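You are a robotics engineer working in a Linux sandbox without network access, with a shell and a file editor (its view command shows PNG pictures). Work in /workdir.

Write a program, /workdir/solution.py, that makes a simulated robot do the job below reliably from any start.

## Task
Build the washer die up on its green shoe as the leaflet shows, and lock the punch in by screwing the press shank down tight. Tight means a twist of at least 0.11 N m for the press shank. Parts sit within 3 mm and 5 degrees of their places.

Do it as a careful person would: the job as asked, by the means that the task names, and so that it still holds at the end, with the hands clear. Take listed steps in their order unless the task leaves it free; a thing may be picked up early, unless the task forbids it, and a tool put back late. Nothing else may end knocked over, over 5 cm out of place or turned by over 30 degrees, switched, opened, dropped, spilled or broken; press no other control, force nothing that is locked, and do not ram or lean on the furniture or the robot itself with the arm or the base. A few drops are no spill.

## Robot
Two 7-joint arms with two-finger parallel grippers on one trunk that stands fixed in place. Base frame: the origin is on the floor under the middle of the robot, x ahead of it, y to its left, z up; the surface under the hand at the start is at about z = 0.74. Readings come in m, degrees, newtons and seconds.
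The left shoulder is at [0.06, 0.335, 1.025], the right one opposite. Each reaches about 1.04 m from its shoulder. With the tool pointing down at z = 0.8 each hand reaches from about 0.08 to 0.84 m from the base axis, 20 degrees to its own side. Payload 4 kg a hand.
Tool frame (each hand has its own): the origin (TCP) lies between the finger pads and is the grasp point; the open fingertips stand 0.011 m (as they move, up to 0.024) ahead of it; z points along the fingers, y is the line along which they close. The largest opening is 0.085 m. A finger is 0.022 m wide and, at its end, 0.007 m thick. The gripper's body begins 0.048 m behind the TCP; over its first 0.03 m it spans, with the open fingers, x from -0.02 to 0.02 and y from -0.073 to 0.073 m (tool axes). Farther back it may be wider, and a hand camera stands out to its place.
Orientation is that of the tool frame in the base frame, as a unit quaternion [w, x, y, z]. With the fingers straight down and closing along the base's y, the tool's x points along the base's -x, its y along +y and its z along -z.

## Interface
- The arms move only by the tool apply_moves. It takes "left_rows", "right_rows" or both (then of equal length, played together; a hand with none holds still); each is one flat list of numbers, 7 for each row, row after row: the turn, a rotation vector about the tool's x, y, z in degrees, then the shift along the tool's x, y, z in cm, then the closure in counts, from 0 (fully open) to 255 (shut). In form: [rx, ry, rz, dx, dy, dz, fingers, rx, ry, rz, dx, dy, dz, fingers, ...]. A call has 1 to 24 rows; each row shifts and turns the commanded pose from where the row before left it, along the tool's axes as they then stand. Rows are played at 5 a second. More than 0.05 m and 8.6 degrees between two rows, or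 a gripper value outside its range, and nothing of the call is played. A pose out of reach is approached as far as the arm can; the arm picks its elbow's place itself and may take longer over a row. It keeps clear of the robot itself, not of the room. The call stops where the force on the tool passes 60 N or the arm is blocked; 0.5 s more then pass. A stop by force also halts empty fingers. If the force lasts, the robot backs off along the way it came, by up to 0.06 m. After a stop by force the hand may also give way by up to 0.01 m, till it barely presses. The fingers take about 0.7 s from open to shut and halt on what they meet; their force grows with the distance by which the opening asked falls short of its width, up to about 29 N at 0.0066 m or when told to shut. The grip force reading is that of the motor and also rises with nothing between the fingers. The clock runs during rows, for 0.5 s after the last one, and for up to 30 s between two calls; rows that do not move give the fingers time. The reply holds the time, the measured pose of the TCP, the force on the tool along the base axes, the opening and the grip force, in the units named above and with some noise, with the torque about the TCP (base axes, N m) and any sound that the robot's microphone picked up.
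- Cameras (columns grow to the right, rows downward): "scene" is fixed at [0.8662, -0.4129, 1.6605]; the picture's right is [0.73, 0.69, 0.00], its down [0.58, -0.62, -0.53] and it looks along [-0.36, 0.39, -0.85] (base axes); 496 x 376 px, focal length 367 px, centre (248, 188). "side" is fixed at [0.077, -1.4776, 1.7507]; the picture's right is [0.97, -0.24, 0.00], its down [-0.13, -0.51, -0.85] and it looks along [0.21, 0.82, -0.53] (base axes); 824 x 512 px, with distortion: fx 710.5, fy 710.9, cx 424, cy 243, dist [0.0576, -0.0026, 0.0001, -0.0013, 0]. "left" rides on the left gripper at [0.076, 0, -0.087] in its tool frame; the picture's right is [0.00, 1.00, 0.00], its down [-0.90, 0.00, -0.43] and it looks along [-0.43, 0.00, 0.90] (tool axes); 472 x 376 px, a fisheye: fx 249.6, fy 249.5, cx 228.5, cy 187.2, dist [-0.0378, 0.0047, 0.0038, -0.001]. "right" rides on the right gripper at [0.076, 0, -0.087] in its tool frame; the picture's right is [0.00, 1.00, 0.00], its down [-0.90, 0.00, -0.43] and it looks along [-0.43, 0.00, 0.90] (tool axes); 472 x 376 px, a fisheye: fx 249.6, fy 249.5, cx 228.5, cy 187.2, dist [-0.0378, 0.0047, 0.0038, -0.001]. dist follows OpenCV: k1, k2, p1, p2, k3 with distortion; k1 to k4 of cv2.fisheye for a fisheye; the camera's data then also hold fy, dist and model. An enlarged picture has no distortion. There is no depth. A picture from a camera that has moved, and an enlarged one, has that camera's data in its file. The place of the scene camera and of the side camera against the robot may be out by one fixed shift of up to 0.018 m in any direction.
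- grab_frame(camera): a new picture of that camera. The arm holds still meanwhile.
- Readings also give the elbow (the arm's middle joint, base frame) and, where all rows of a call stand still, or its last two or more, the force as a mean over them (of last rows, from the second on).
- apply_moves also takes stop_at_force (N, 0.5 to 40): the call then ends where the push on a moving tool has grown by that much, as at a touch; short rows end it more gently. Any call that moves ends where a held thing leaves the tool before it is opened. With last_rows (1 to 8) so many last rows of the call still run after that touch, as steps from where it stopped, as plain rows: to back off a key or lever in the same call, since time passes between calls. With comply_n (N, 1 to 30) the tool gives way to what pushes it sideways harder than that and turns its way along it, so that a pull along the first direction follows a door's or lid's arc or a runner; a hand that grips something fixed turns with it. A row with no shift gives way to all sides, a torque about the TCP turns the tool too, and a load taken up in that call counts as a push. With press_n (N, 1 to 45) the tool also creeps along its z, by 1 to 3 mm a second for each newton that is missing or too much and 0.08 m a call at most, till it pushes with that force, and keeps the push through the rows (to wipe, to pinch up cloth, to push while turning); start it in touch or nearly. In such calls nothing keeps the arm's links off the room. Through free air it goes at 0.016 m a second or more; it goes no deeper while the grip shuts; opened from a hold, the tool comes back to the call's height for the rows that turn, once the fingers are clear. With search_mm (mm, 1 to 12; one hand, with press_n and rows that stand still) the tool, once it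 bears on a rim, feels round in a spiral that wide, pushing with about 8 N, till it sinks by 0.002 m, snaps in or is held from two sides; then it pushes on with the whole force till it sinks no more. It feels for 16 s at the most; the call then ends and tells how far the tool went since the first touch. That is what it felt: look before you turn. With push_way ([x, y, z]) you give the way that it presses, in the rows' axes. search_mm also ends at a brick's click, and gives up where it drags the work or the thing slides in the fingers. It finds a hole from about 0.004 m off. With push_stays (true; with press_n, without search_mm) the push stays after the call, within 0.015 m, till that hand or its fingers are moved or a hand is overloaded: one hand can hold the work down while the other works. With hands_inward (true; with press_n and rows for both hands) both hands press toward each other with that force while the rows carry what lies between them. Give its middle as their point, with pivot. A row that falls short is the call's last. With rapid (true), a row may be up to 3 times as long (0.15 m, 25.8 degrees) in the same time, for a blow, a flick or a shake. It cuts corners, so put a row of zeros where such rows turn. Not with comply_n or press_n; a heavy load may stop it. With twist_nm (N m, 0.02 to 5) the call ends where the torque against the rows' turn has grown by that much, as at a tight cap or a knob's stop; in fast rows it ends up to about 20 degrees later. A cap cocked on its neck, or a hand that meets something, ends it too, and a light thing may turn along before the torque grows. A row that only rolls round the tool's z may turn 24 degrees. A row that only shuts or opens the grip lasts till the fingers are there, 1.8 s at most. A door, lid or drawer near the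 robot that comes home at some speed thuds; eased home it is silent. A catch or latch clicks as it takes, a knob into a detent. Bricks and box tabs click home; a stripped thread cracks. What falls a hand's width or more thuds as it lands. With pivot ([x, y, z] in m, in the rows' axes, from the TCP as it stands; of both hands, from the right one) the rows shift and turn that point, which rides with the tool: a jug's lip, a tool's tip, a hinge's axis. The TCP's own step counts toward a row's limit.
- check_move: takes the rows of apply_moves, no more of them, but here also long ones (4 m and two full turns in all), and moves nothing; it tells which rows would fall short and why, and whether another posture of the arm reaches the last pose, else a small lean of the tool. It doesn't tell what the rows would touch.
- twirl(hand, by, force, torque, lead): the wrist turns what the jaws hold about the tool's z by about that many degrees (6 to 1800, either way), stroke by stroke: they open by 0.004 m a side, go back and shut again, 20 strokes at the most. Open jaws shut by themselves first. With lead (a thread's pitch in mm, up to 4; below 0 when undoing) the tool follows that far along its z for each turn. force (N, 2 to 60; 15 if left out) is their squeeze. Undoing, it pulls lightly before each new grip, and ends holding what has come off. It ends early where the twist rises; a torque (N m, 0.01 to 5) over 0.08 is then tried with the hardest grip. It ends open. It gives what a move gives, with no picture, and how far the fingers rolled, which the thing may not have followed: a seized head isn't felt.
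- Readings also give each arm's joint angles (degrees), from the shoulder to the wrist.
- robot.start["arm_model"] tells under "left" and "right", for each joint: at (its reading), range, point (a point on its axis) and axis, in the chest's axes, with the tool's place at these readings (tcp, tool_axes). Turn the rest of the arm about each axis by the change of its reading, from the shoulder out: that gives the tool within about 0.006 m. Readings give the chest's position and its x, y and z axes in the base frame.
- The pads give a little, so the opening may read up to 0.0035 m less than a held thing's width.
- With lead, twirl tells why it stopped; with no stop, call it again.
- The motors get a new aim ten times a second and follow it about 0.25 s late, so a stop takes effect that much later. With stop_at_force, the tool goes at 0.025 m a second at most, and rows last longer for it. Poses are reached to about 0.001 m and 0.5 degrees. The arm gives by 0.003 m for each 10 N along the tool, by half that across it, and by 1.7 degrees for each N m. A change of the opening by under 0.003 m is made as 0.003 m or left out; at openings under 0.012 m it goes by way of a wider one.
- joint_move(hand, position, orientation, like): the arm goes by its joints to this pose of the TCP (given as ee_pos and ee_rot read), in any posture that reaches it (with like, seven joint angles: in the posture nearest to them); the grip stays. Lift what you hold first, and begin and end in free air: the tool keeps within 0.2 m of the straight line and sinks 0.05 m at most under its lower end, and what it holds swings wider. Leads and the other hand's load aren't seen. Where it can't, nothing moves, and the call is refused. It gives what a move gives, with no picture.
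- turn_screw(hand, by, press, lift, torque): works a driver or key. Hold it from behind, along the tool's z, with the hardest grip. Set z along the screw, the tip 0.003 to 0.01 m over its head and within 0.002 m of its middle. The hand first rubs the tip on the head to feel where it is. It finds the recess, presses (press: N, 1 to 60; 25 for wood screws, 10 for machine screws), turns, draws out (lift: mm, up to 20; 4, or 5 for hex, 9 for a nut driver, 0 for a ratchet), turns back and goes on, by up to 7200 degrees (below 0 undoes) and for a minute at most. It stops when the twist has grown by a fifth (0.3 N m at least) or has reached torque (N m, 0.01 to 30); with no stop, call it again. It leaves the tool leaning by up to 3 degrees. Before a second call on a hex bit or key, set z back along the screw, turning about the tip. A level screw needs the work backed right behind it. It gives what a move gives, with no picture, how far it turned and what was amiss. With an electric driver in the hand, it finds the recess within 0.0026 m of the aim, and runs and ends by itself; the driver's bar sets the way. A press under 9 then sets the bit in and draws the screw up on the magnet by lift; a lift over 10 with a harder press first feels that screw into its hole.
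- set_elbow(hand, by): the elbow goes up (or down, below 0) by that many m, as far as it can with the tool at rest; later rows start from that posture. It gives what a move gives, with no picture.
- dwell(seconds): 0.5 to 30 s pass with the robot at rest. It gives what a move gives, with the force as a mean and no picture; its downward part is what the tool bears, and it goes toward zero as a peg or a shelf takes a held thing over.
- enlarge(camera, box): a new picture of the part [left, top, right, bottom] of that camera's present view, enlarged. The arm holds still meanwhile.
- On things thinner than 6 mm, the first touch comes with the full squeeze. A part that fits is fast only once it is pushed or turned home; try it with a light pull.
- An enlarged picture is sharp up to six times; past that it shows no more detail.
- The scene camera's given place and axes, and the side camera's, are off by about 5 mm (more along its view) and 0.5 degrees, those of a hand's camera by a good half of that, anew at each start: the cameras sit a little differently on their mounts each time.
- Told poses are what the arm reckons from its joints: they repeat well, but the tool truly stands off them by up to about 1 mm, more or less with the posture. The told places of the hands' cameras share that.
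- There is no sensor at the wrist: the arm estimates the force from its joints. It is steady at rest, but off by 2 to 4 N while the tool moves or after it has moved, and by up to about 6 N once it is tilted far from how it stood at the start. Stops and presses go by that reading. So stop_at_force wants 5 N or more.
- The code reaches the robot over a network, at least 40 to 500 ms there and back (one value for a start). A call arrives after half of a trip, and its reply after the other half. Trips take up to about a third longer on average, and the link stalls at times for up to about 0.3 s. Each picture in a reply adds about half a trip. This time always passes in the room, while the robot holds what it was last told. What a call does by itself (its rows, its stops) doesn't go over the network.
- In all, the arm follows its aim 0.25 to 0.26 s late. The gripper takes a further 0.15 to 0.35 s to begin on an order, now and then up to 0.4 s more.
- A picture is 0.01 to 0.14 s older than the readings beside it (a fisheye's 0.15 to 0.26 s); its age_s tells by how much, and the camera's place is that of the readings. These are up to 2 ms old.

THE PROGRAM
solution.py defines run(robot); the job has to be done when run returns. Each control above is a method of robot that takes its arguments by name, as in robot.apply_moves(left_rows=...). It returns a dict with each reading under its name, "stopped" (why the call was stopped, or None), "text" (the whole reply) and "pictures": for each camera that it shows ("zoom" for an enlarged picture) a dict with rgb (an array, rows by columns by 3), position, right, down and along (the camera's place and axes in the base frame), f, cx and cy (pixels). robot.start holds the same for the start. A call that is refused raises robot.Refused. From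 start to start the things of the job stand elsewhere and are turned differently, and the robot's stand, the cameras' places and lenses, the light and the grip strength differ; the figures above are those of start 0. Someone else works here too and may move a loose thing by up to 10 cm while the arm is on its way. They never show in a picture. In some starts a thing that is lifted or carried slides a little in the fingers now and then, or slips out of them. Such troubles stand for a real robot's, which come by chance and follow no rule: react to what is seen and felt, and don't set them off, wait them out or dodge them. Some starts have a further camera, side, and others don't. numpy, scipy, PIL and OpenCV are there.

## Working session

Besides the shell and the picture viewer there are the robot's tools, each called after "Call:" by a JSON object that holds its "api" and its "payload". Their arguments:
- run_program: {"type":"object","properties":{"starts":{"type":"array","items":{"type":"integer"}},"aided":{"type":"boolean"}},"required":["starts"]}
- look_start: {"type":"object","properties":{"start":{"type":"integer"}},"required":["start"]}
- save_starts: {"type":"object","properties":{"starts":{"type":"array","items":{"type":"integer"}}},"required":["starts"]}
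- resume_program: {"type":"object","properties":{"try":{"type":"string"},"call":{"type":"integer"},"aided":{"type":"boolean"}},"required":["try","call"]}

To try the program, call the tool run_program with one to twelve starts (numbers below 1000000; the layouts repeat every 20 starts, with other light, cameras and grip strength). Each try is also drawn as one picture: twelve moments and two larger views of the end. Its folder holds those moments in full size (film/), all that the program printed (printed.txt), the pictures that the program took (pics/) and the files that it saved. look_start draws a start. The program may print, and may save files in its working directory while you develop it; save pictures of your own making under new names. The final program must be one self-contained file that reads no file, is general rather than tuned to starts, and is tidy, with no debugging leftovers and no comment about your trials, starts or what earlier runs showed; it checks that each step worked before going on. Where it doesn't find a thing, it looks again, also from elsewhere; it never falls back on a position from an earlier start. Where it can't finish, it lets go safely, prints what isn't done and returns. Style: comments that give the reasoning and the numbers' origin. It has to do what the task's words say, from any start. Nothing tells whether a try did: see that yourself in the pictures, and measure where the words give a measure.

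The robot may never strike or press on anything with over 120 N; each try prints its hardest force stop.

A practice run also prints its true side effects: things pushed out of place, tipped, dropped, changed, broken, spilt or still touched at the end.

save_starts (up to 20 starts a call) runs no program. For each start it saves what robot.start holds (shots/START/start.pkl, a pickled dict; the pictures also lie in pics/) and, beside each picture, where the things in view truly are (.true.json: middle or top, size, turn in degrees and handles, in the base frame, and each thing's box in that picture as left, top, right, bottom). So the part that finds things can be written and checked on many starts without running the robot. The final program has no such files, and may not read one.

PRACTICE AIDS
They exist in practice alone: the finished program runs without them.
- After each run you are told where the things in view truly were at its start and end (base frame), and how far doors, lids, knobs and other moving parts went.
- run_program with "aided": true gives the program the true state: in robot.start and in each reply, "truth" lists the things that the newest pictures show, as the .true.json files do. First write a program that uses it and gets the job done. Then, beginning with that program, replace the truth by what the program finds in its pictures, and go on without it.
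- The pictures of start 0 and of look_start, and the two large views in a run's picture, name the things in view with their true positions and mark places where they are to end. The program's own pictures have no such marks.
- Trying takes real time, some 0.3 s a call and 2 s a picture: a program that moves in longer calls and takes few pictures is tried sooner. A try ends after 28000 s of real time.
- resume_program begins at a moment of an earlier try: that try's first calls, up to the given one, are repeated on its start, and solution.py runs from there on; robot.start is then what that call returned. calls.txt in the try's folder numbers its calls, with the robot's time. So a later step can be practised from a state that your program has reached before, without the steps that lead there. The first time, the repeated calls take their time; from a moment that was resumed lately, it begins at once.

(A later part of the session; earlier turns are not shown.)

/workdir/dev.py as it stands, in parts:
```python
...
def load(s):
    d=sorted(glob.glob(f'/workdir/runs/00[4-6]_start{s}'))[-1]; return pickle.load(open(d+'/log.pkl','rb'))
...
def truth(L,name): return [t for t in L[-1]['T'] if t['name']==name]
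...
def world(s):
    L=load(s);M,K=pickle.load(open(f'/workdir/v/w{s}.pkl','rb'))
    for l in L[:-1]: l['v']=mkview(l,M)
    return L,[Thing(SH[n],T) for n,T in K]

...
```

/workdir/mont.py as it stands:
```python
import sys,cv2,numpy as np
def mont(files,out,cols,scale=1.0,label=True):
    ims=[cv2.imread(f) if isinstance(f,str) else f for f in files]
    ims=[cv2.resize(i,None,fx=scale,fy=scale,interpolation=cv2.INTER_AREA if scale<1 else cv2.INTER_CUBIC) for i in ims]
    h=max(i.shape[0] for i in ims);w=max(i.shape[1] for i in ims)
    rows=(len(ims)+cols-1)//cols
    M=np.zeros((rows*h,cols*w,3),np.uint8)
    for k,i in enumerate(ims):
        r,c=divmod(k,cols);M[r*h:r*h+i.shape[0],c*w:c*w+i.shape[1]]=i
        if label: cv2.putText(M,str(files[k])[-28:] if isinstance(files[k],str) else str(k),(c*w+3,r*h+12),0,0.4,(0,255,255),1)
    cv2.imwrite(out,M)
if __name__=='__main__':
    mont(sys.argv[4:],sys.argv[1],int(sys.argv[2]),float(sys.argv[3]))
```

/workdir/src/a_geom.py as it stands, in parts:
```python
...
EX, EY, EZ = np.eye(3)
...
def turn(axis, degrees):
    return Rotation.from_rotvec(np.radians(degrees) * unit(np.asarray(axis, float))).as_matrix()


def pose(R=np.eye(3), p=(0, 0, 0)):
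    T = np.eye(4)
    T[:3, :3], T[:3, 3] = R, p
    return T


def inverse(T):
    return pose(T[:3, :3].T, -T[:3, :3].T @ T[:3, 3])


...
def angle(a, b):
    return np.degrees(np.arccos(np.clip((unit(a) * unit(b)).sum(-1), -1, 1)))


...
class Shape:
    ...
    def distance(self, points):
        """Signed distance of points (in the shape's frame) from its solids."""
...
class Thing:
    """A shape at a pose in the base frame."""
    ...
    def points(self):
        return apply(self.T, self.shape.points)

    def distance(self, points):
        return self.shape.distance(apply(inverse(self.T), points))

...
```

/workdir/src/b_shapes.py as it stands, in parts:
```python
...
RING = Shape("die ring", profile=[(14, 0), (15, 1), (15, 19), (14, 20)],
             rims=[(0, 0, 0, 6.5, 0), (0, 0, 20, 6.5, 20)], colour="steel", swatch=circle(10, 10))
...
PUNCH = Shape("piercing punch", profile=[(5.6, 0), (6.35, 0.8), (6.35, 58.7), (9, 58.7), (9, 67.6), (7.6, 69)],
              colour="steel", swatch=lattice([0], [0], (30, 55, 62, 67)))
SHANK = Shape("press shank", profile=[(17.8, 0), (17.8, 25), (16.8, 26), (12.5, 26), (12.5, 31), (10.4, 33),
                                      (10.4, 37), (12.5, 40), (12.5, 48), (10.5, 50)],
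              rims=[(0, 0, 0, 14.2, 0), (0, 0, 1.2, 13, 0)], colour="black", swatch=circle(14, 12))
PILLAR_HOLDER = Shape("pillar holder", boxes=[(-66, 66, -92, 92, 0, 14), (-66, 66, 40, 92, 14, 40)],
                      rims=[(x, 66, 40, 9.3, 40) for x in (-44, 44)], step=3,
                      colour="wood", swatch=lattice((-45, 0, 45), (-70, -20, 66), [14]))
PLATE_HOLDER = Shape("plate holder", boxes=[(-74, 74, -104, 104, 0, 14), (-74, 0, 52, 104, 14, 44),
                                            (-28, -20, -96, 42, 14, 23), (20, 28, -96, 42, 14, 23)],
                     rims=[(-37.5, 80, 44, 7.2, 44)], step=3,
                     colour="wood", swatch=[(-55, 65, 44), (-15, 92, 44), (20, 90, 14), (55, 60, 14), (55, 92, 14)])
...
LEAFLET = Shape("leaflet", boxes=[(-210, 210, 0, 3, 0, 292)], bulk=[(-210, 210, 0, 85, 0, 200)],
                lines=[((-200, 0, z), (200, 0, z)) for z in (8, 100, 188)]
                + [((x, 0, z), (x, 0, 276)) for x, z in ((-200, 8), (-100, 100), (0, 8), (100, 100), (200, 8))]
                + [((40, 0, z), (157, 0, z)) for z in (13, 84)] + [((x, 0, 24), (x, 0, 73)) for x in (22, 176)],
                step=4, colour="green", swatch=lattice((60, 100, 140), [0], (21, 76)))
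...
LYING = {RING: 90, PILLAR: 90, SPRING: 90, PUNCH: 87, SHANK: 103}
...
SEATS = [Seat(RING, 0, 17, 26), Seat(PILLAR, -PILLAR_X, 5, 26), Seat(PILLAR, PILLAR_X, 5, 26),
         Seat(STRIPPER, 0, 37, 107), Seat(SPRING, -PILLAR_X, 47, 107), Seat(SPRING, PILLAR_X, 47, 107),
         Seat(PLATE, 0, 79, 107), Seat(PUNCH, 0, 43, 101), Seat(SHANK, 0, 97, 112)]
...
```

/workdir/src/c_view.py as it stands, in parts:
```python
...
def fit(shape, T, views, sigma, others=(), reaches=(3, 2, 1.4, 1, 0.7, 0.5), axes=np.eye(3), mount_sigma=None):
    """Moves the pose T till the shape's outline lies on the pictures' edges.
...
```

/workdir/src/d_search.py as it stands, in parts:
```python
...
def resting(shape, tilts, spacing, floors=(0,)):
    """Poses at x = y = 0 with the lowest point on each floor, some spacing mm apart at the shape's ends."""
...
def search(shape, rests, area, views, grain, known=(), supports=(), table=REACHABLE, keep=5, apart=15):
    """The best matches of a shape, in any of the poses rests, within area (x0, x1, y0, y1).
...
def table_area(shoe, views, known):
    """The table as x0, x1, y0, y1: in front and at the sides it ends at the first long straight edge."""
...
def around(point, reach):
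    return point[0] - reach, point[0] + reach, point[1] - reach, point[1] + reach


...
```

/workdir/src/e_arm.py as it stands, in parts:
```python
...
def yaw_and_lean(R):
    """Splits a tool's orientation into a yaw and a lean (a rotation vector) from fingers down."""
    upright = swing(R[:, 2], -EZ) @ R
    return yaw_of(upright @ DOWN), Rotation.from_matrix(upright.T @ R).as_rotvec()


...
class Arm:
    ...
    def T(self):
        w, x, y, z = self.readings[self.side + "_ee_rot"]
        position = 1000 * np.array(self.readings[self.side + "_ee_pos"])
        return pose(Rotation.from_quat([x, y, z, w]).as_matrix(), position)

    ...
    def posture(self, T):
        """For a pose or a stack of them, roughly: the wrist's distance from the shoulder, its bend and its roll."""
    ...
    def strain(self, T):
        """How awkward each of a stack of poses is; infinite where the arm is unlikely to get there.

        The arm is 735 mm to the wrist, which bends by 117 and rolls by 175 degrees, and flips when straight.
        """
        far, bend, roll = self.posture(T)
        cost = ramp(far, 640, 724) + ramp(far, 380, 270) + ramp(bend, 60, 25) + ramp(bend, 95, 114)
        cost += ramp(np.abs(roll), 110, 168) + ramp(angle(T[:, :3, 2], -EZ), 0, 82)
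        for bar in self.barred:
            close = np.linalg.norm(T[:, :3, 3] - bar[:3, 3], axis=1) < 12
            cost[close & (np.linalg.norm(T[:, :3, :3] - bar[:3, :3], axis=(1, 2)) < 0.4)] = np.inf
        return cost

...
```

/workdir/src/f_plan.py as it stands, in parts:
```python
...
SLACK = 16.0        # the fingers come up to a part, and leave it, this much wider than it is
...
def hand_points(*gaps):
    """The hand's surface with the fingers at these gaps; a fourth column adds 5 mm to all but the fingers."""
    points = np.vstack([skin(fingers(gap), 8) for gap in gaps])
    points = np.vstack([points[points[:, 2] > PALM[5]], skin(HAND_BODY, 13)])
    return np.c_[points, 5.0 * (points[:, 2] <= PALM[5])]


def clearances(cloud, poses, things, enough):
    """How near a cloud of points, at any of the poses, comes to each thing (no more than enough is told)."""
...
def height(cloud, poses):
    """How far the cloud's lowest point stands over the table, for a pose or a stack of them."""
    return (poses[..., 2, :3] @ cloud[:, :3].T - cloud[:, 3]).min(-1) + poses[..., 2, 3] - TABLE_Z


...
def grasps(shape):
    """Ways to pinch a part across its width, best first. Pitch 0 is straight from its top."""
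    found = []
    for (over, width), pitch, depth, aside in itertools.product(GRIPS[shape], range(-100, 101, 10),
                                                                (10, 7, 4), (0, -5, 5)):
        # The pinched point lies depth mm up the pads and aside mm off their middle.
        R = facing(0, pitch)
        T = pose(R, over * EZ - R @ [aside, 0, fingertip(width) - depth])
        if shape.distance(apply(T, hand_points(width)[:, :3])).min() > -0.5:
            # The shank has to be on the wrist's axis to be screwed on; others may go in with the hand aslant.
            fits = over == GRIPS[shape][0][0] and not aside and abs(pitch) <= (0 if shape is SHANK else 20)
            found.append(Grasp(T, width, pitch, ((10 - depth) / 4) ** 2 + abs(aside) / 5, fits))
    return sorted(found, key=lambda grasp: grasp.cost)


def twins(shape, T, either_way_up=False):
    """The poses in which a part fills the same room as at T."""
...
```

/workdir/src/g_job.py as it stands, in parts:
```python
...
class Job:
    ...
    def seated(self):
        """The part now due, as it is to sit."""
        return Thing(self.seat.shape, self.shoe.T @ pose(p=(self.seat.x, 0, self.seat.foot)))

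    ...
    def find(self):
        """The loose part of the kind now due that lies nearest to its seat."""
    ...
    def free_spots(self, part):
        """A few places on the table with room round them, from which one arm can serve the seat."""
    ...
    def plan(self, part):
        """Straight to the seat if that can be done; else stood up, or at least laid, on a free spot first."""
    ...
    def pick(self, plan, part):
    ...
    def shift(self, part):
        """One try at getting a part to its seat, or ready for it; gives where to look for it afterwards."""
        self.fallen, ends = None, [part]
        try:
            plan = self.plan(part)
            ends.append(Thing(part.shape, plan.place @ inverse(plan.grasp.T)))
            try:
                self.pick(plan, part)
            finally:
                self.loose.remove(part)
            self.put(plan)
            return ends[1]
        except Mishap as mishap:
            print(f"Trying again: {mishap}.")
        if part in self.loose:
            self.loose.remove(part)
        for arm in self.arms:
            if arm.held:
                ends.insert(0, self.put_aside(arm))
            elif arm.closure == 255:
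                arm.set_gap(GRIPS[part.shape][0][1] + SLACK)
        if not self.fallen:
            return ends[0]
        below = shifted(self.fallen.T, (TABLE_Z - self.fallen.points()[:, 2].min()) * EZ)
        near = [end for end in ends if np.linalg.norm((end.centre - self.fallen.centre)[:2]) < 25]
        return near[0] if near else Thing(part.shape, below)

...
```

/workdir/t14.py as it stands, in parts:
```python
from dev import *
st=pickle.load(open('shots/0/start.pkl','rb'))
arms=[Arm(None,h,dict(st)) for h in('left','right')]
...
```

```bash
cd /workdir && head -32 runs/017_start0/printed.txt | cut -c1-200; python3 - <<'E'
def sub(f,a,b,n=1):
    s=open(f).read(); assert s.count(a)>=1,(f,a); open(f,'w').write(s.replace(a,b,n))
f='/workdir/src/g_job.py'
sub(f,'''        self.fallen, ends = None, [part]
''','''        self.loose.remove(part)
        self.fallen, ends = None, [part]
''')
sub(f,'''            try:
                self.pick(plan, part)
            finally:
                self.loose.remove(part)
''','''            self.pick(plan, part)
''')
sub(f,'''        if part in self.loose:
            self.loose.remove(part)
''','')
E
cat > t15.py <<'E'
from dev import *
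# offline planning on recorded worlds with true part poses
st=pickle.load(open('shots/0/start.pkl','rb'))
class R: start=st
def true_thing(S,t,V,K):
    c=np.array(t['centre'])*1000
    if t['tilt'] in(0,180): Rm=turn(EY,t['tilt'])
    else:
        rests=[pose(T[:3,:3],T[:3,3]*[1,1,0]+[0,0,c[2]-(T[:3,:3]@S.middle)[2]]) for T in resting(S,[t['tilt']],3)]
        hs=search(S,rests,around(c,2),V,2,K,keep=8,apart=5);Rm=max((fit(S,h.T,V,[2,2,1,2,2,4],K) for h in hs),key=lambda f:f.score).T[:3,:3]
    return Thing(S,pose(Rm,c-Rm@S.middle))
for s in map(int,sys.argv[1:]):
    L,K=world(s);V=[l['v'] for l in L if l['tag']=='survey']
    J=Job(R);J.shoe=K[0];J.loose=K[1:];J.table=table_area(K[0],V,K)
    for S in LYING: J.loose+=[true_thing(S,t,V,K) for t in truth(L,S.name)]
    for a in J.arms: a.can_reach=lambda *x:True
    J.make_way=lambda a:None
    out=f'{s}:'
    for seat in SEATS:
        J.seat=seat;part=J.find();J.loose.remove(part)
        for k in range(4):
            t=time.time()
            try: p=J.plan(part)
            except Mishap: out+=f' {part.shape.name} NONE';break
            a=p.arm;g=p.grasp;dt=time.time()-t
            cl=lambda T:min(height(hand_points(g.width),T),clearances(hand_points(g.width,g.width+SLACK),[T],J.things,20).min())
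            if not p.final or g.pitch or dt>3 or cl(p.pick)<4 or g.cost>0 and seat.shape not in(RING,PUNCH): out+=f'\n   {part.shape.name} {a.side} final={p.final} pitch {g.pitch} w{g.width} c{g.cost:.1f} lean {angle(p.pick[:3,2],-EZ):.0f}/{angle(p.place[:3,2],-EZ):.0f} room {cl(p.pick):.1f}/{cl(p.place):.1f} {np.array(a.posture(p.pick)).round()} {np.array(a.posture(p.place)).round()} to {p.place[:2,3].round()} {dt:.0f}s'
            if p.final: break
            part=Thing(part.shape,p.place@inverse(g.T))
        J.built.append(J.seated())
    print(out,flush=True)
E
export OMP_NUM_THREADS=1; (python3 t15.py 17 20 21 22 23 24 25 26 27 28 > v/o1 2>&1 & python3 t15.py 29 30 31 32 33 34 35 36 38 39 > v/o2 2>&1; wait); cat v/o1 v/o2
```

```text
[   0.0] SURVEY
[  35.8]  overview shoe: [523. -49. 754.] 0.57 [790.  17. 754.] 0.23 2s
[  35.8]  overview leaflet: [809. 119. 872.] 0.51 [807. 143. 870.] 0.32 2s
[  65.5] calib(5) [524.8 -49.  740.2] yaw 90.11 score 0.72 mount [-0.3  0.7  2.3] [-0.1  0.   0.3]
[ 102.8] calib(5) [525.  -49.1 739.2] yaw 90.02 score 0.71 mount [-2.1  0.9  1.1] [ 0.1  0.4 -0.1]
[ 102.8]  overview leaflet: [810. 122. 872.] 0.57 [807. 142. 874.] 0.41 1s
[ 102.8]  overview punch plate: [ 494. -240.  775.] 0.66 [ 442. -277.  773.] 0.26 2s
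[ 102.8]  overview stripper plate: [ 423. -228.  768.] 0.58 [ 431. -183.  767.] 0.30 5s
[ 102.8]  overview plate holder: [ 494. -240.  762.] 0.68 [ 415. -196.  762.] 0.16 10s
[ 102.8]  overview pillar holder: [583. 232. 760.] 0.63 [694. 159. 759.] 0.37 [572. 262. 760.] 0.23 11s
[ 102.8]  overview die spring: [656.  64. 757.] 0.74 [603. -43. 756.] 0.72 1s
[ 137.0]    check: left hand would fall short: row 1, 2, 3 (row 1: joint 4 at its end (1 is at the shoulder); short by 0.001 m and 8.0 degrees; another posture of the arm reaches the last pose)
[ 137.0]    check: left hand would fall short: row 1, 2, 3 (row 1: joint 4 at its end (1 is at the shoulder); short by 0.001 m and 13.0 degrees; another posture of the arm reaches the last pose)
[ 137.0]    check: left hand would fall short: row 1, 2, 3 (row 1: joint 4 at its end (1 is at the shoulder); short by 0.006 m and 26.0 degrees; another posture of the arm reaches the last pose)
[ 137.0]    check: left hand would fall short: row 2, 3 (row 2: joint 4, 6 at its end (1 is at the shoulder); short by 0.027 m and 80.0 degrees; another posture of the arm reaches the last pose)
[ 147.5]   close(2) die spring at [657.   63.7 754.8] tilt 0.3 score 0.78 err [ 0.   0.7 -1.2] true tilt 0 from [656.4  64.3 756.5] 0s
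[ 152.4]    check: left hand would fall short: row 1, 2, 3 (row 1: joint 4 at its end (1 is at the shoulder); short by 0.005 m and 30.0 degrees; another posture of the arm reaches the last pose)
[ 152.4]    check: left hand would fall short: row 1, 2, 3 (row 1: joint 4 at its end (1 is at the shoulder); short by 0.002 m and 33.0 degrees; another posture of the arm reaches the last pose)
[ 152.4]    check: left hand would fall short: row 1, 2, 3 (row 1: joint 4 at its end (1 is at the shoulder); short by 0.003 m and 40.0 degrees; another posture of the arm reaches the last pose)
[ 152.4]    check: left hand would fall short: row 1, 2, 3 (row 1: joint 4 at its end (1 is at the shoulder); short by 0.006 m and 37.0 degrees; another posture of the arm reaches the last pose)
[ 152.4]    check: left hand would fall short: row 1, 2, 3 (row 1: joint 4 at its end (1 is at the shoulder); short by 0.001 m and 28.0 degrees; another posture of the arm reaches the last pose)
[ 152.4]   close(1) die spring at [603.  -43.3 754.7] tilt 0.4 score 0.75 err [-0.   0.7 -1.3] true tilt 0 from [602.8 -42.7 755.9] 0s
[ 152.4]  overview piercing punch: [ 684. -263.  775.] 0.54 [613. 159. 818.] 0.44 [662. 231. 814.] 0.43 6s
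[ 176.8]   close(2) piercing punch at [ 684.3 -262.9  775.2] tilt 0.4 score 0.65 err [-0.7  1.1  1.2] true tilt 0 from [ 684.5 -263.   774.6] 1s
[ 176.8]  overview guide pillar: [614. 159. 801.] 0.47 [663. 232. 800.] 0.45 [ 397. -216.  765.] 0.25 4s
[ 193.4]   close(2) guide pillar at [616.7 160.5 800.3] tilt 3.6 score 0.73 err [ 2.7  2.5 -0.7] true tilt 0 from [614.3 159.  800.7] 1s
[ 204.7]   close(2) guide pillar at [662.6 232.6 800.2] tilt 0.4 score 0.57 err [ 0.6  0.6 -0.8] true tilt 0 from [662.7 231.7 800. ] 1s
[ 204.7]  overview press shank: [ 595. -415.  758.] 0.32 [ 601. -396.  757.] 0.14 3s
[ 219.8]   close(2) press shank at [ 594.8 -415.4  757.8] tilt 102.6 score 0.62 err [-0.2  0.6 -0.2] true tilt 103 from [ 594.9 -415.   757.7] 1s
[ 219.8]  overview die ring: [392. 186. 749.] 0.67 [ 393. -227.  767.] 0.35 [ 387. -262.  768.] 0.33 4s
[ 236.6]   close(2) die ring at [391.8 186.8 749.9] tilt 0.8 score 0.67 err [-0.2  0.8 -0.1] true tilt 0 from [392.4 186.5 748.8] 1s
Trying again: there is no way to take hold of the die ring.
17:
   stripper plate left final=True pitch 0 w39.6 c0.6 lean 0/0 room 7.3/5.1 [631.  64.  12.] [572.  61.  37.] to [575. 100.] 0s
   punch plate left final=True pitch 0 w43.8 c0.6 lean 0/0 room 8.8/20.0 [669.  71.  20.] [580.  65.  39.] to [575. 100.] 0s
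   piercing punch right final=False pitch 30 w18 c0.0 lean 30/30 room 20.0/20.0 [654.  51.  61.] [ 588.   67. -110.] to [437.  24.] 0s
   press shank right final=False pitch 100 w35.6 c1.0 lean 4/3 room 9.8/9.1 [708.  84.  18.] [537.  60.  -9.] to [ 581. -341.] 1s
   press shank right final=False pitch 70 w35.6 c3.2 lean 33/70 room 5.5/7.4 [674. 101. -15.] [ 629.   79. -131.] to [ 591. -348.] 0s
20:
   stripper plate right final=True pitch 0 w39.6 c0.6 lean 0/0 room 6.9/5.1 [387.  46. -10.] [553.  58. -30.] to [526. -50.] 0s
   punch plate right final=True pitch 0 w43.8 c0.6 lean 0/0 room 8.4/20.0 [452.  51. -23.] [561.  63. -32.] to [526. -50.] 0s
   press shank right final=False pitch -50 w35.6 c0.6 lean 52/50 room 5.2/8.2 [ 563.   54. -123.] [428.  86. -21.] to [ 538. -492.] 0s
21:
   stripper plate right final=True pitch 0 w39.6 c0.6 lean 0/0 room 8.0/5.1 [479.  52. -32.] [651.  70. -36.] to [576.  51.] 0s
   punch plate right final=True pitch 0 w43.8 c0.6 lean 0/0 room 8.3/20.0 [548.  58. -42.] [658.  74. -38.] to [576.  51.] 0s
   press shank right final=False pitch 60 w35.6 c0.6 lean 42/60 room 2.8/11.0 [671.  66.  81.] [ 640.   77. -125.] to [ 612. -374.] 0s
22:
   guide pillar left final=True pitch 10 w16 c0.0 lean 10/10 room 20.0/20.0 [600.  60.  35.] [661.  64. -15.] to [ 574. -144.] 0s
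   stripper plate right final=True pitch 0 w39.6 c0.6 lean 0/0 room 8.3/5.1 [380.  47. -43.] [574.  61. -38.] to [ 575. -100.] 0s
   punch plate right final=True pitch 0 w43.8 c0.6 lean 0/0 room 8.6/20.0 [450.  52. -52.] [582.  66. -40.] to [ 575. -100.] 0s
   press shank right final=False pitch 100 w35.6 c0.6 lean 15/3 room 6.2/11.8 [666.  77.   4.] [553.  62.  14.] to [ 563. -512.] 0s
   press shank right final=False pitch 100 w35.6 c0.0 lean 3/3 room 8.8/8.8 [553.  61.  14.] [581.  61.  75.] to [ 569. -584.] 0s
   press shank right final=False pitch 60 w35.6 c3.2 lean 45/60 room 4.4/8.1 [696.  94.  33.] [ 653.   81. -127.] to [ 586. -530.] 0s
23:
   stripper plate left final=True pitch 0 w39.6 c0.6 lean 0/0 room 6.5/5.1 [640.  63.  32.] [537.  54.  17.] to [425. -50.] 0s
   punch plate right final=True pitch 0 w43.8 c0.6 lean 0/0 room 8.3/20.0 [331.  43.   3.] [481.  54. -20.] to [425. -50.] 0s
   press shank right final=False pitch 70 w35.6 c1.6 lean 32/70 room 3.8/6.4 [636.  89.  36.] [ 623.   76. -131.] to [ 601. -315.] 0s
24:
   stripper plate right final=True pitch 0 w39.6 c0.6 lean 0/0 room 7.4/5.1 [408.  47. -30.] [580.  60. -29.] to [524.   1.] 0s
   punch plate right final=True pitch 0 w43.8 c0.6 lean 0/0 room 9.0/20.0 [479.  53. -41.] [587.  65. -31.] to [524.   1.] 0s press shank NONE
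25:
   stripper plate left final=True pitch 0 w39.6 c0.6 lean 0/0 room 6.1/5.1 [632.  62.   5.] [503.  51.  16.] to [426.  -0.] 0s
   punch plate left final=True pitch 0 w43.8 c0.6 lean 0/0 room 7.1/20.0 [655.  66.  11.] [512.  56.  19.] to [426.  -0.] 0s
   press shank right final=False pitch 60 w35.6 c0.6 lean 44/60 room 5.6/11.0 [636.  84.  51.] [ 628.   75. -125.] to [ 602. -366.] 0s
26:
   stripper plate right final=True pitch 0 w39.6 c0.6 lean 0/0 room 7.4/5.1 [444.  50. -36.] [649.  69. -36.] to [575.  50.] 0s
   punch plate right final=True pitch 0 w43.8 c0.6 lean 0/0 room 8.3/20.0 [515.  56. -46.] [656.  74. -37.] to [575.  50.] 0s
   press shank right final=False pitch 60 w35.6 c1.6 lean 43/60 room 7.4/6.6 [439.  59. -53.] [ 597.   64. -127.] to [ 607. -418.] 0s
27:
   stripper plate left final=True pitch 0 w39.6 c0.6 lean 0/0 room 6.6/5.1 [605.  57.   7.] [502.  51.  16.] to [424.  -1.] 0s
   punch plate left final=True pitch 0 w43.8 c0.6 lean 0/0 room 8.3/20.0 [632.  62.  13.] [511.  56.  19.] to [424.  -1.] 0s
   press shank left final=False pitch 60 w35.6 c3.2 lean 46/60 room 5.1/7.5 [694.  64.  60.] [ 631.   55. -123.] to [ 562. -308.] 0s
28:
   stripper plate right final=True pitch 0 w39.6 c0.6 lean 0/0 room 7.4/5.1 [327.  43. -51.] [574.  58. -23.] to [475.  51.] 0s
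   punch plate right final=True pitch 0 w43.8 c0.6 lean 0/0 room 8.4/20.0 [393.  46. -57.] [581.  63. -25.] to [475.  51.] 0s
   press shank right final=False pitch 60 w35.6 c0.6 lean 43/60 room 5.6/11.0 [551.  83. -32.] [ 643.   72. -120.] to [ 651. -297.] 0s
29:
   die ring right final=True pitch 0 w30 c2.2 lean 0/0 room 1.3/2.0 [648.  65. -23.] [540.  55.  39.] to [475.  -0.] 1s
   stripper plate left final=True pitch 0 w39.6 c0.6 lean 0/0 room 7.7/5.1 [592.  56.  12.] [540.  55.  22.] to [475.  -0.] 0s
   punch plate left final=True pitch 0 w43.8 c0.6 lean 0/0 room 8.8/20.0 [627.  62.  18.] [548.  60.  25.] to [475.  -0.] 0s
   press shank right final=False pitch 60 w35.6 c3.2 lean 45/60 room 5.0/8.1 [685.  89.  39.] [ 647.   76. -122.] to [ 614. -210.] 1s
30:
   stripper plate right final=True pitch 0 w39.6 c0.6 lean 0/0 room 7.4/5.1 [318.  43. -49.] [541.  56. -23.] to [475.  -0.] 0s
   punch plate right final=True pitch 0 w43.8 c0.6 lean 0/0 room 8.3/20.0 [383.  47. -55.] [549.  60. -25.] to [475.  -0.] 0s
   press shank left final=False pitch 100 w35.6 c0.0 lean 3/3 room 9.5/8.8 [583.  57. -73.] [534.  51.  -6.] to [ 327. -105.] 1s
   press shank right final=False pitch -40 w35.6 c1.6 lean 63/40 room 7.2/8.4 [ 368.   31. -152.] [480.  74.  -6.] to [326. -99.] 0s
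31:
   stripper plate left final=True pitch 0 w39.6 c0.6 lean 0/0 room 6.6/5.1 [536.  49.  18.] [471.  49.  16.] to [426.  51.] 0s
   punch plate left final=True pitch 0 w43.8 c0.6 lean 0/0 room 8.4/20.0 [582.  56.  25.] [480.  54.  20.] to [426.  51.] 0s
   press shank right final=False pitch -50 w35.6 c0.6 lean 67/50 room 3.5/8.2 [ 466.   57. -131.] [438.  88. -14.] to [ 519. -392.] 0s
32:
   stripper plate left final=True pitch 0 w39.6 c0.6 lean 0/0 room 6.8/5.1 [640.  64.  -7.] [510.  53.  23.] to [474.  50.] 0s
   punch plate left final=True pitch 0 w43.8 c0.6 lean 0/0 room 8.4/20.0 [650.  66.  -1.] [518.  58.  26.] to [474.  50.] 0s
   press shank right final=False pitch -40 w35.6 c1.6 lean 62/40 room 9.6/8.4 [ 587.   60. -125.] [629.  89. -39.] to [ 627. -168.] 0s
33:
   stripper plate left final=True pitch 0 w39.6 c0.6 lean 0/0 room 8.0/5.1 [697.  75.  16.] [537.  54.  17.] to [423. -51.] 0s
   punch plate right final=True pitch 0 w43.8 c0.6 lean 0/0 room 8.7/20.0 [347.  45. -24.] [479.  54. -20.] to [423. -51.] 0s press shank NONE
34:
   die ring left final=False pitch 60 w30 c2.2 lean 31/60 room 5.8/3.5 [645.  80. -57.] [631.  73. 122.] to [548.  81.] 0s
   stripper plate left final=True pitch 10 w39.6 c0.6 lean 10/10 room 5.1/2.3 [688.  63.  16.] [532.  43.  20.] to [426. -97.] 0s
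   punch plate right final=True pitch 0 w43.8 c0.6 lean 0/0 room 8.0/20.0 [336.  45. -31.] [454.  53. -21.] to [ 426. -100.] 0s
   press shank right final=False pitch 70 w35.6 c1.6 lean 33/70 room 3.7/6.4 [669.  97.  26.] [ 649.   83. -131.] to [ 596. -486.] 0s
35:
   stripper plate right final=True pitch 0 w39.6 c0.6 lean 0/0 room 7.8/5.1 [369.  44.   6.] [553.  58. -29.] to [525. -51.] 0s
   punch plate right final=True pitch 0 w43.8 c0.6 lean 0/0 room 8.8/20.0 [426.  49.  -8.] [561.  63. -32.] to [525. -51.] 0s
   piercing punch right final=True pitch 10 w18 c2.2 lean 10/10 room 20.0/1.4 [650.  64.  14.] [550.  65. 106.] to [523. -48.] 0s
   press shank right final=False pitch 60 w35.6 c1.6 lean 43/60 room 8.5/6.6 [395.  60. -48.] [ 623.   67. -124.] to [ 637. -420.] 0s
36:
   stripper plate right final=True pitch 0 w39.6 c0.6 lean 0/0 room 6.8/5.1 [404.  47.  15.] [553.  58. -30.] to [525. -50.] 0s
   punch plate right final=True pitch 0 w43.8 c0.6 lean 0/0 room 8.2/20.0 [449.  51.   2.] [561.  63. -32.] to [525. -50.] 0s
   press shank right final=False pitch -100 w35.6 c2.2 lean 30/3 room 2.3/14.8 [614.  85.  68.] [620.  63.  10.] to [ 666. -158.] 3s
   press shank right final=False pitch -50 w35.6 c1.6 lean 53/50 room 7.6/4.4 [388.  39. 128.] [416.  66. -11.] to [366. -54.] 1s
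38:
   stripper plate left final=True pitch 0 w39.6 c0.6 lean 0/0 room 8.2/5.1 [614.  59.  42.] [504.  51.  16.] to [426.  -1.] 0s
   punch plate left final=True pitch 0 w43.8 c0.6 lean 0/0 room 8.8/20.0 [674.  70.  49.] [512.  56.  19.] to [426.  -1.] 0s
   piercing punch right final=False pitch 80 w18 c2.2 lean 5/80 room 5.5/20.0 [505.  52.  97.] [ 632.   84. -133.] to [ 600. -312.] 0s
   press shank right final=False pitch 60 w35.6 c3.2 lean 45/60 room 5.1/8.1 [480.  25.  97.] [ 604.   60. -120.] to [585. -91.] 0s
39:
   stripper plate right final=True pitch 0 w39.6 c0.6 lean 0/0 room 7.1/5.1 [387.  47. -42.] [554.  58. -29.] to [526. -50.] 0s
   punch plate right final=True pitch 0 w43.8 c0.6 lean 0/0 room 8.2/20.0 [458.  52. -51.] [562.  63. -32.] to [526. -50.] 0s
   press shank right final=False pitch -40 w35.6 c1.6 lean 63/40 room 3.5/8.4 [ 459.   31. -151.] [470.  76. -35.] to [ 578. -490.] 0s
```

```bash
cd /workdir && grep -n "" runs/017_start0/calls.txt | sed -n '58,80p' | cut -c1-220; sed -i 's/range(-100, 101, 10),/range(-180, 180, 10),/' src/f_plan.py; sed -i 's/ramp(far, 380, 270)/ramp(far, 340, 260)/' src/e_arm.py
cat > t16.py <<'E'
exec(open('t15.py').read().split('for s in map')[0])
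for s,S in((29,RING),(33,SHANK)):
    L,K=world(s);V=[l['v'] for l in L if l['tag']=='survey']
    J=Job(R);J.shoe=K[0];J.loose=K[1:];J.table=table_area(K[0],V,K)
    for S2 in LYING: J.loose+=[true_thing(S2,t,V,K) for t in truth(L,S2.name)]
    part=[t for t in J.loose if t.shape is S][0];J.loose.remove(part)
    if S is SHANK: J.loose=[t for t in J.loose if t.shape in(LEAFLET,PILLAR_HOLDER,PLATE_HOLDER)]
    print(part.T,[(t.shape.name,round(t.distance(part.points()).min(),1)) for t in J.things if t.distance(part.points()).min()<60])
    g=[g for g in grasps(S) if g.pitch==(0 if S is RING else 100) ]
    g=g[-1] if S is SHANK else [x for x in g if x.fits][-1]
    for T in (twins(S,part.T)@g.T)[::2]:
        c=clearances(hand_points(g.width,g.width+SLACK),[T],J.things,10)
        print(round(yaw_and_lean(T[:3,:3])[0]),round(angle(T[:3,2],-EZ)),[a.strain(T[None]).round(1) for a in J.arms],height(hand_points(g.width),T).round(1),[(t.shape.name,x.round(1)) for t,x in zip(J.things,c) if x<10])
    if S is SHANK: print(J.free_spots(part))
E
OMP_NUM_THREADS=1 python3 t16.py
```

```text
58:58 84.6 s enlarge
59:59 85.0 s check_move
60:60 89.7 s apply_moves
61:61 91.0 s dwell
62:62 91.3 s enlarge
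63:63 91.6 s check_move
64:64 94.0 s apply_moves
65:65 95.3 s dwell
66:66 95.5 s enlarge
67:67 95.9 s check_move
68:68 101.4 s apply_moves
69:69 102.8 s dwell
70:70 103.0 s enlarge
71:71 133.3 s check_move
72:72 135.7 s apply_moves
73:73 137.0 s dwell
74:74 137.3 s enlarge
75:75 137.6 s check_move
76:76 137.9 s check_move
77:77 138.1 s check_move
78:78 138.4 s check_move
79:79 138.6 s check_move
80:80 144.2 s apply_moves
[[  1.     0.     0.   449.99]
 [  0.     1.     0.   178.  ]
 [  0.     0.     1.   740.  ]
 [  0.     0.     0.     1.  ]] [('pillar holder', np.float64(1.1))]
0 0 [array([0.6]), array([0.])] 11.0 [('pillar holder', np.float64(-2.6))]
30 0 [array([0.6]), array([1.3])] 11.0 [('pillar holder', np.float64(-2.6))]
60 0 [array([0.6]), array([inf])] 11.0 [('pillar holder', np.float64(-2.6))]
90 0 [array([0.6]), array([2.7])] 11.0 [('pillar holder', np.float64(1.3))]
120 0 [array([0.6]), array([0.4])] 11.0 [('pillar holder', np.float64(-2.6)), ('guide pillar', np.float64(4.5))]
150 0 [array([0.6]), array([0.])] 11.0 [('pillar holder', np.float64(-2.6)), ('guide pillar', np.float64(8.4))]
180 0 [array([0.6]), array([0.])] 11.0 [('pillar holder', np.float64(-2.6))]
-150 0 [array([0.6]), array([0.])] 11.0 [('pillar holder', np.float64(-2.6)), ('guide pillar', np.float64(0.4))]
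-120 0 [array([1.1]), array([0.])] 11.0 [('pillar holder', np.float64(-2.6))]
-90 0 [array([3.6]), array([0.])] 11.0 [('pillar holder', np.float64(1.3))]
-60 0 [array([inf]), array([0.])] 11.0 [('pillar holder', np.float64(-2.6)), ('guide pillar', np.float64(4.5))]
-30 0 [array([1.7]), array([0.])] 11.0 [('pillar holder', np.float64(-2.6)), ('guide pillar', np.float64(8.4))]
[[   0.01   -1.     -0.04  524.01]
 [  -0.23   -0.04    0.97 -295.33]
 [  -0.97   -0.     -0.23  763.66]
 [   0.      0.      0.      1.  ]] [('plate holder', np.float64(4.4))]
-88 3 [array([inf]), array([0.1])] 15.7 [('plate holder', np.float64(-13.6))]
-94 30 [array([inf]), array([0.5])] 3.8 [('plate holder', np.float64(-7.9))]
-101 59 [array([inf]), array([inf])] -14.0 [('plate holder', np.float64(4.3))]
-110 88 [array([inf]), array([inf])] -56.8 []
-126 116 [array([inf]), array([inf])] -211.4 [('plate holder', np.float64(4.9))]
-161 142 [array([inf]), array([inf])] -327.4 [('plate holder', np.float64(-6.4))]
92 157 [array([inf]), array([inf])] -350.3 [('plate holder', np.float64(-9.3))]
-14 142 [array([inf]), array([inf])] -327.4 [('plate holder', np.float64(-14.0))]
-49 116 [array([inf]), array([inf])] -211.4 [('plate holder', np.float64(-14.9))]
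-65 88 [array([inf]), array([inf])] -56.8 [('plate holder', np.float64(-13.7))]
-74 59 [array([4.4]), array([inf])] -14.0 [('plate holder', np.float64(-14.2))]
-81 30 [array([inf]), array([1.7])] 3.8 [('plate holder', np.float64(-14.9))]
[array([ 619.44, -280.88,    0.  ]), array([ 599.44, -180.88,    0.  ]), array([ 619.44, -360.88,    0.  ]), array([ 599.44, -440.88,    0.  ])]
```

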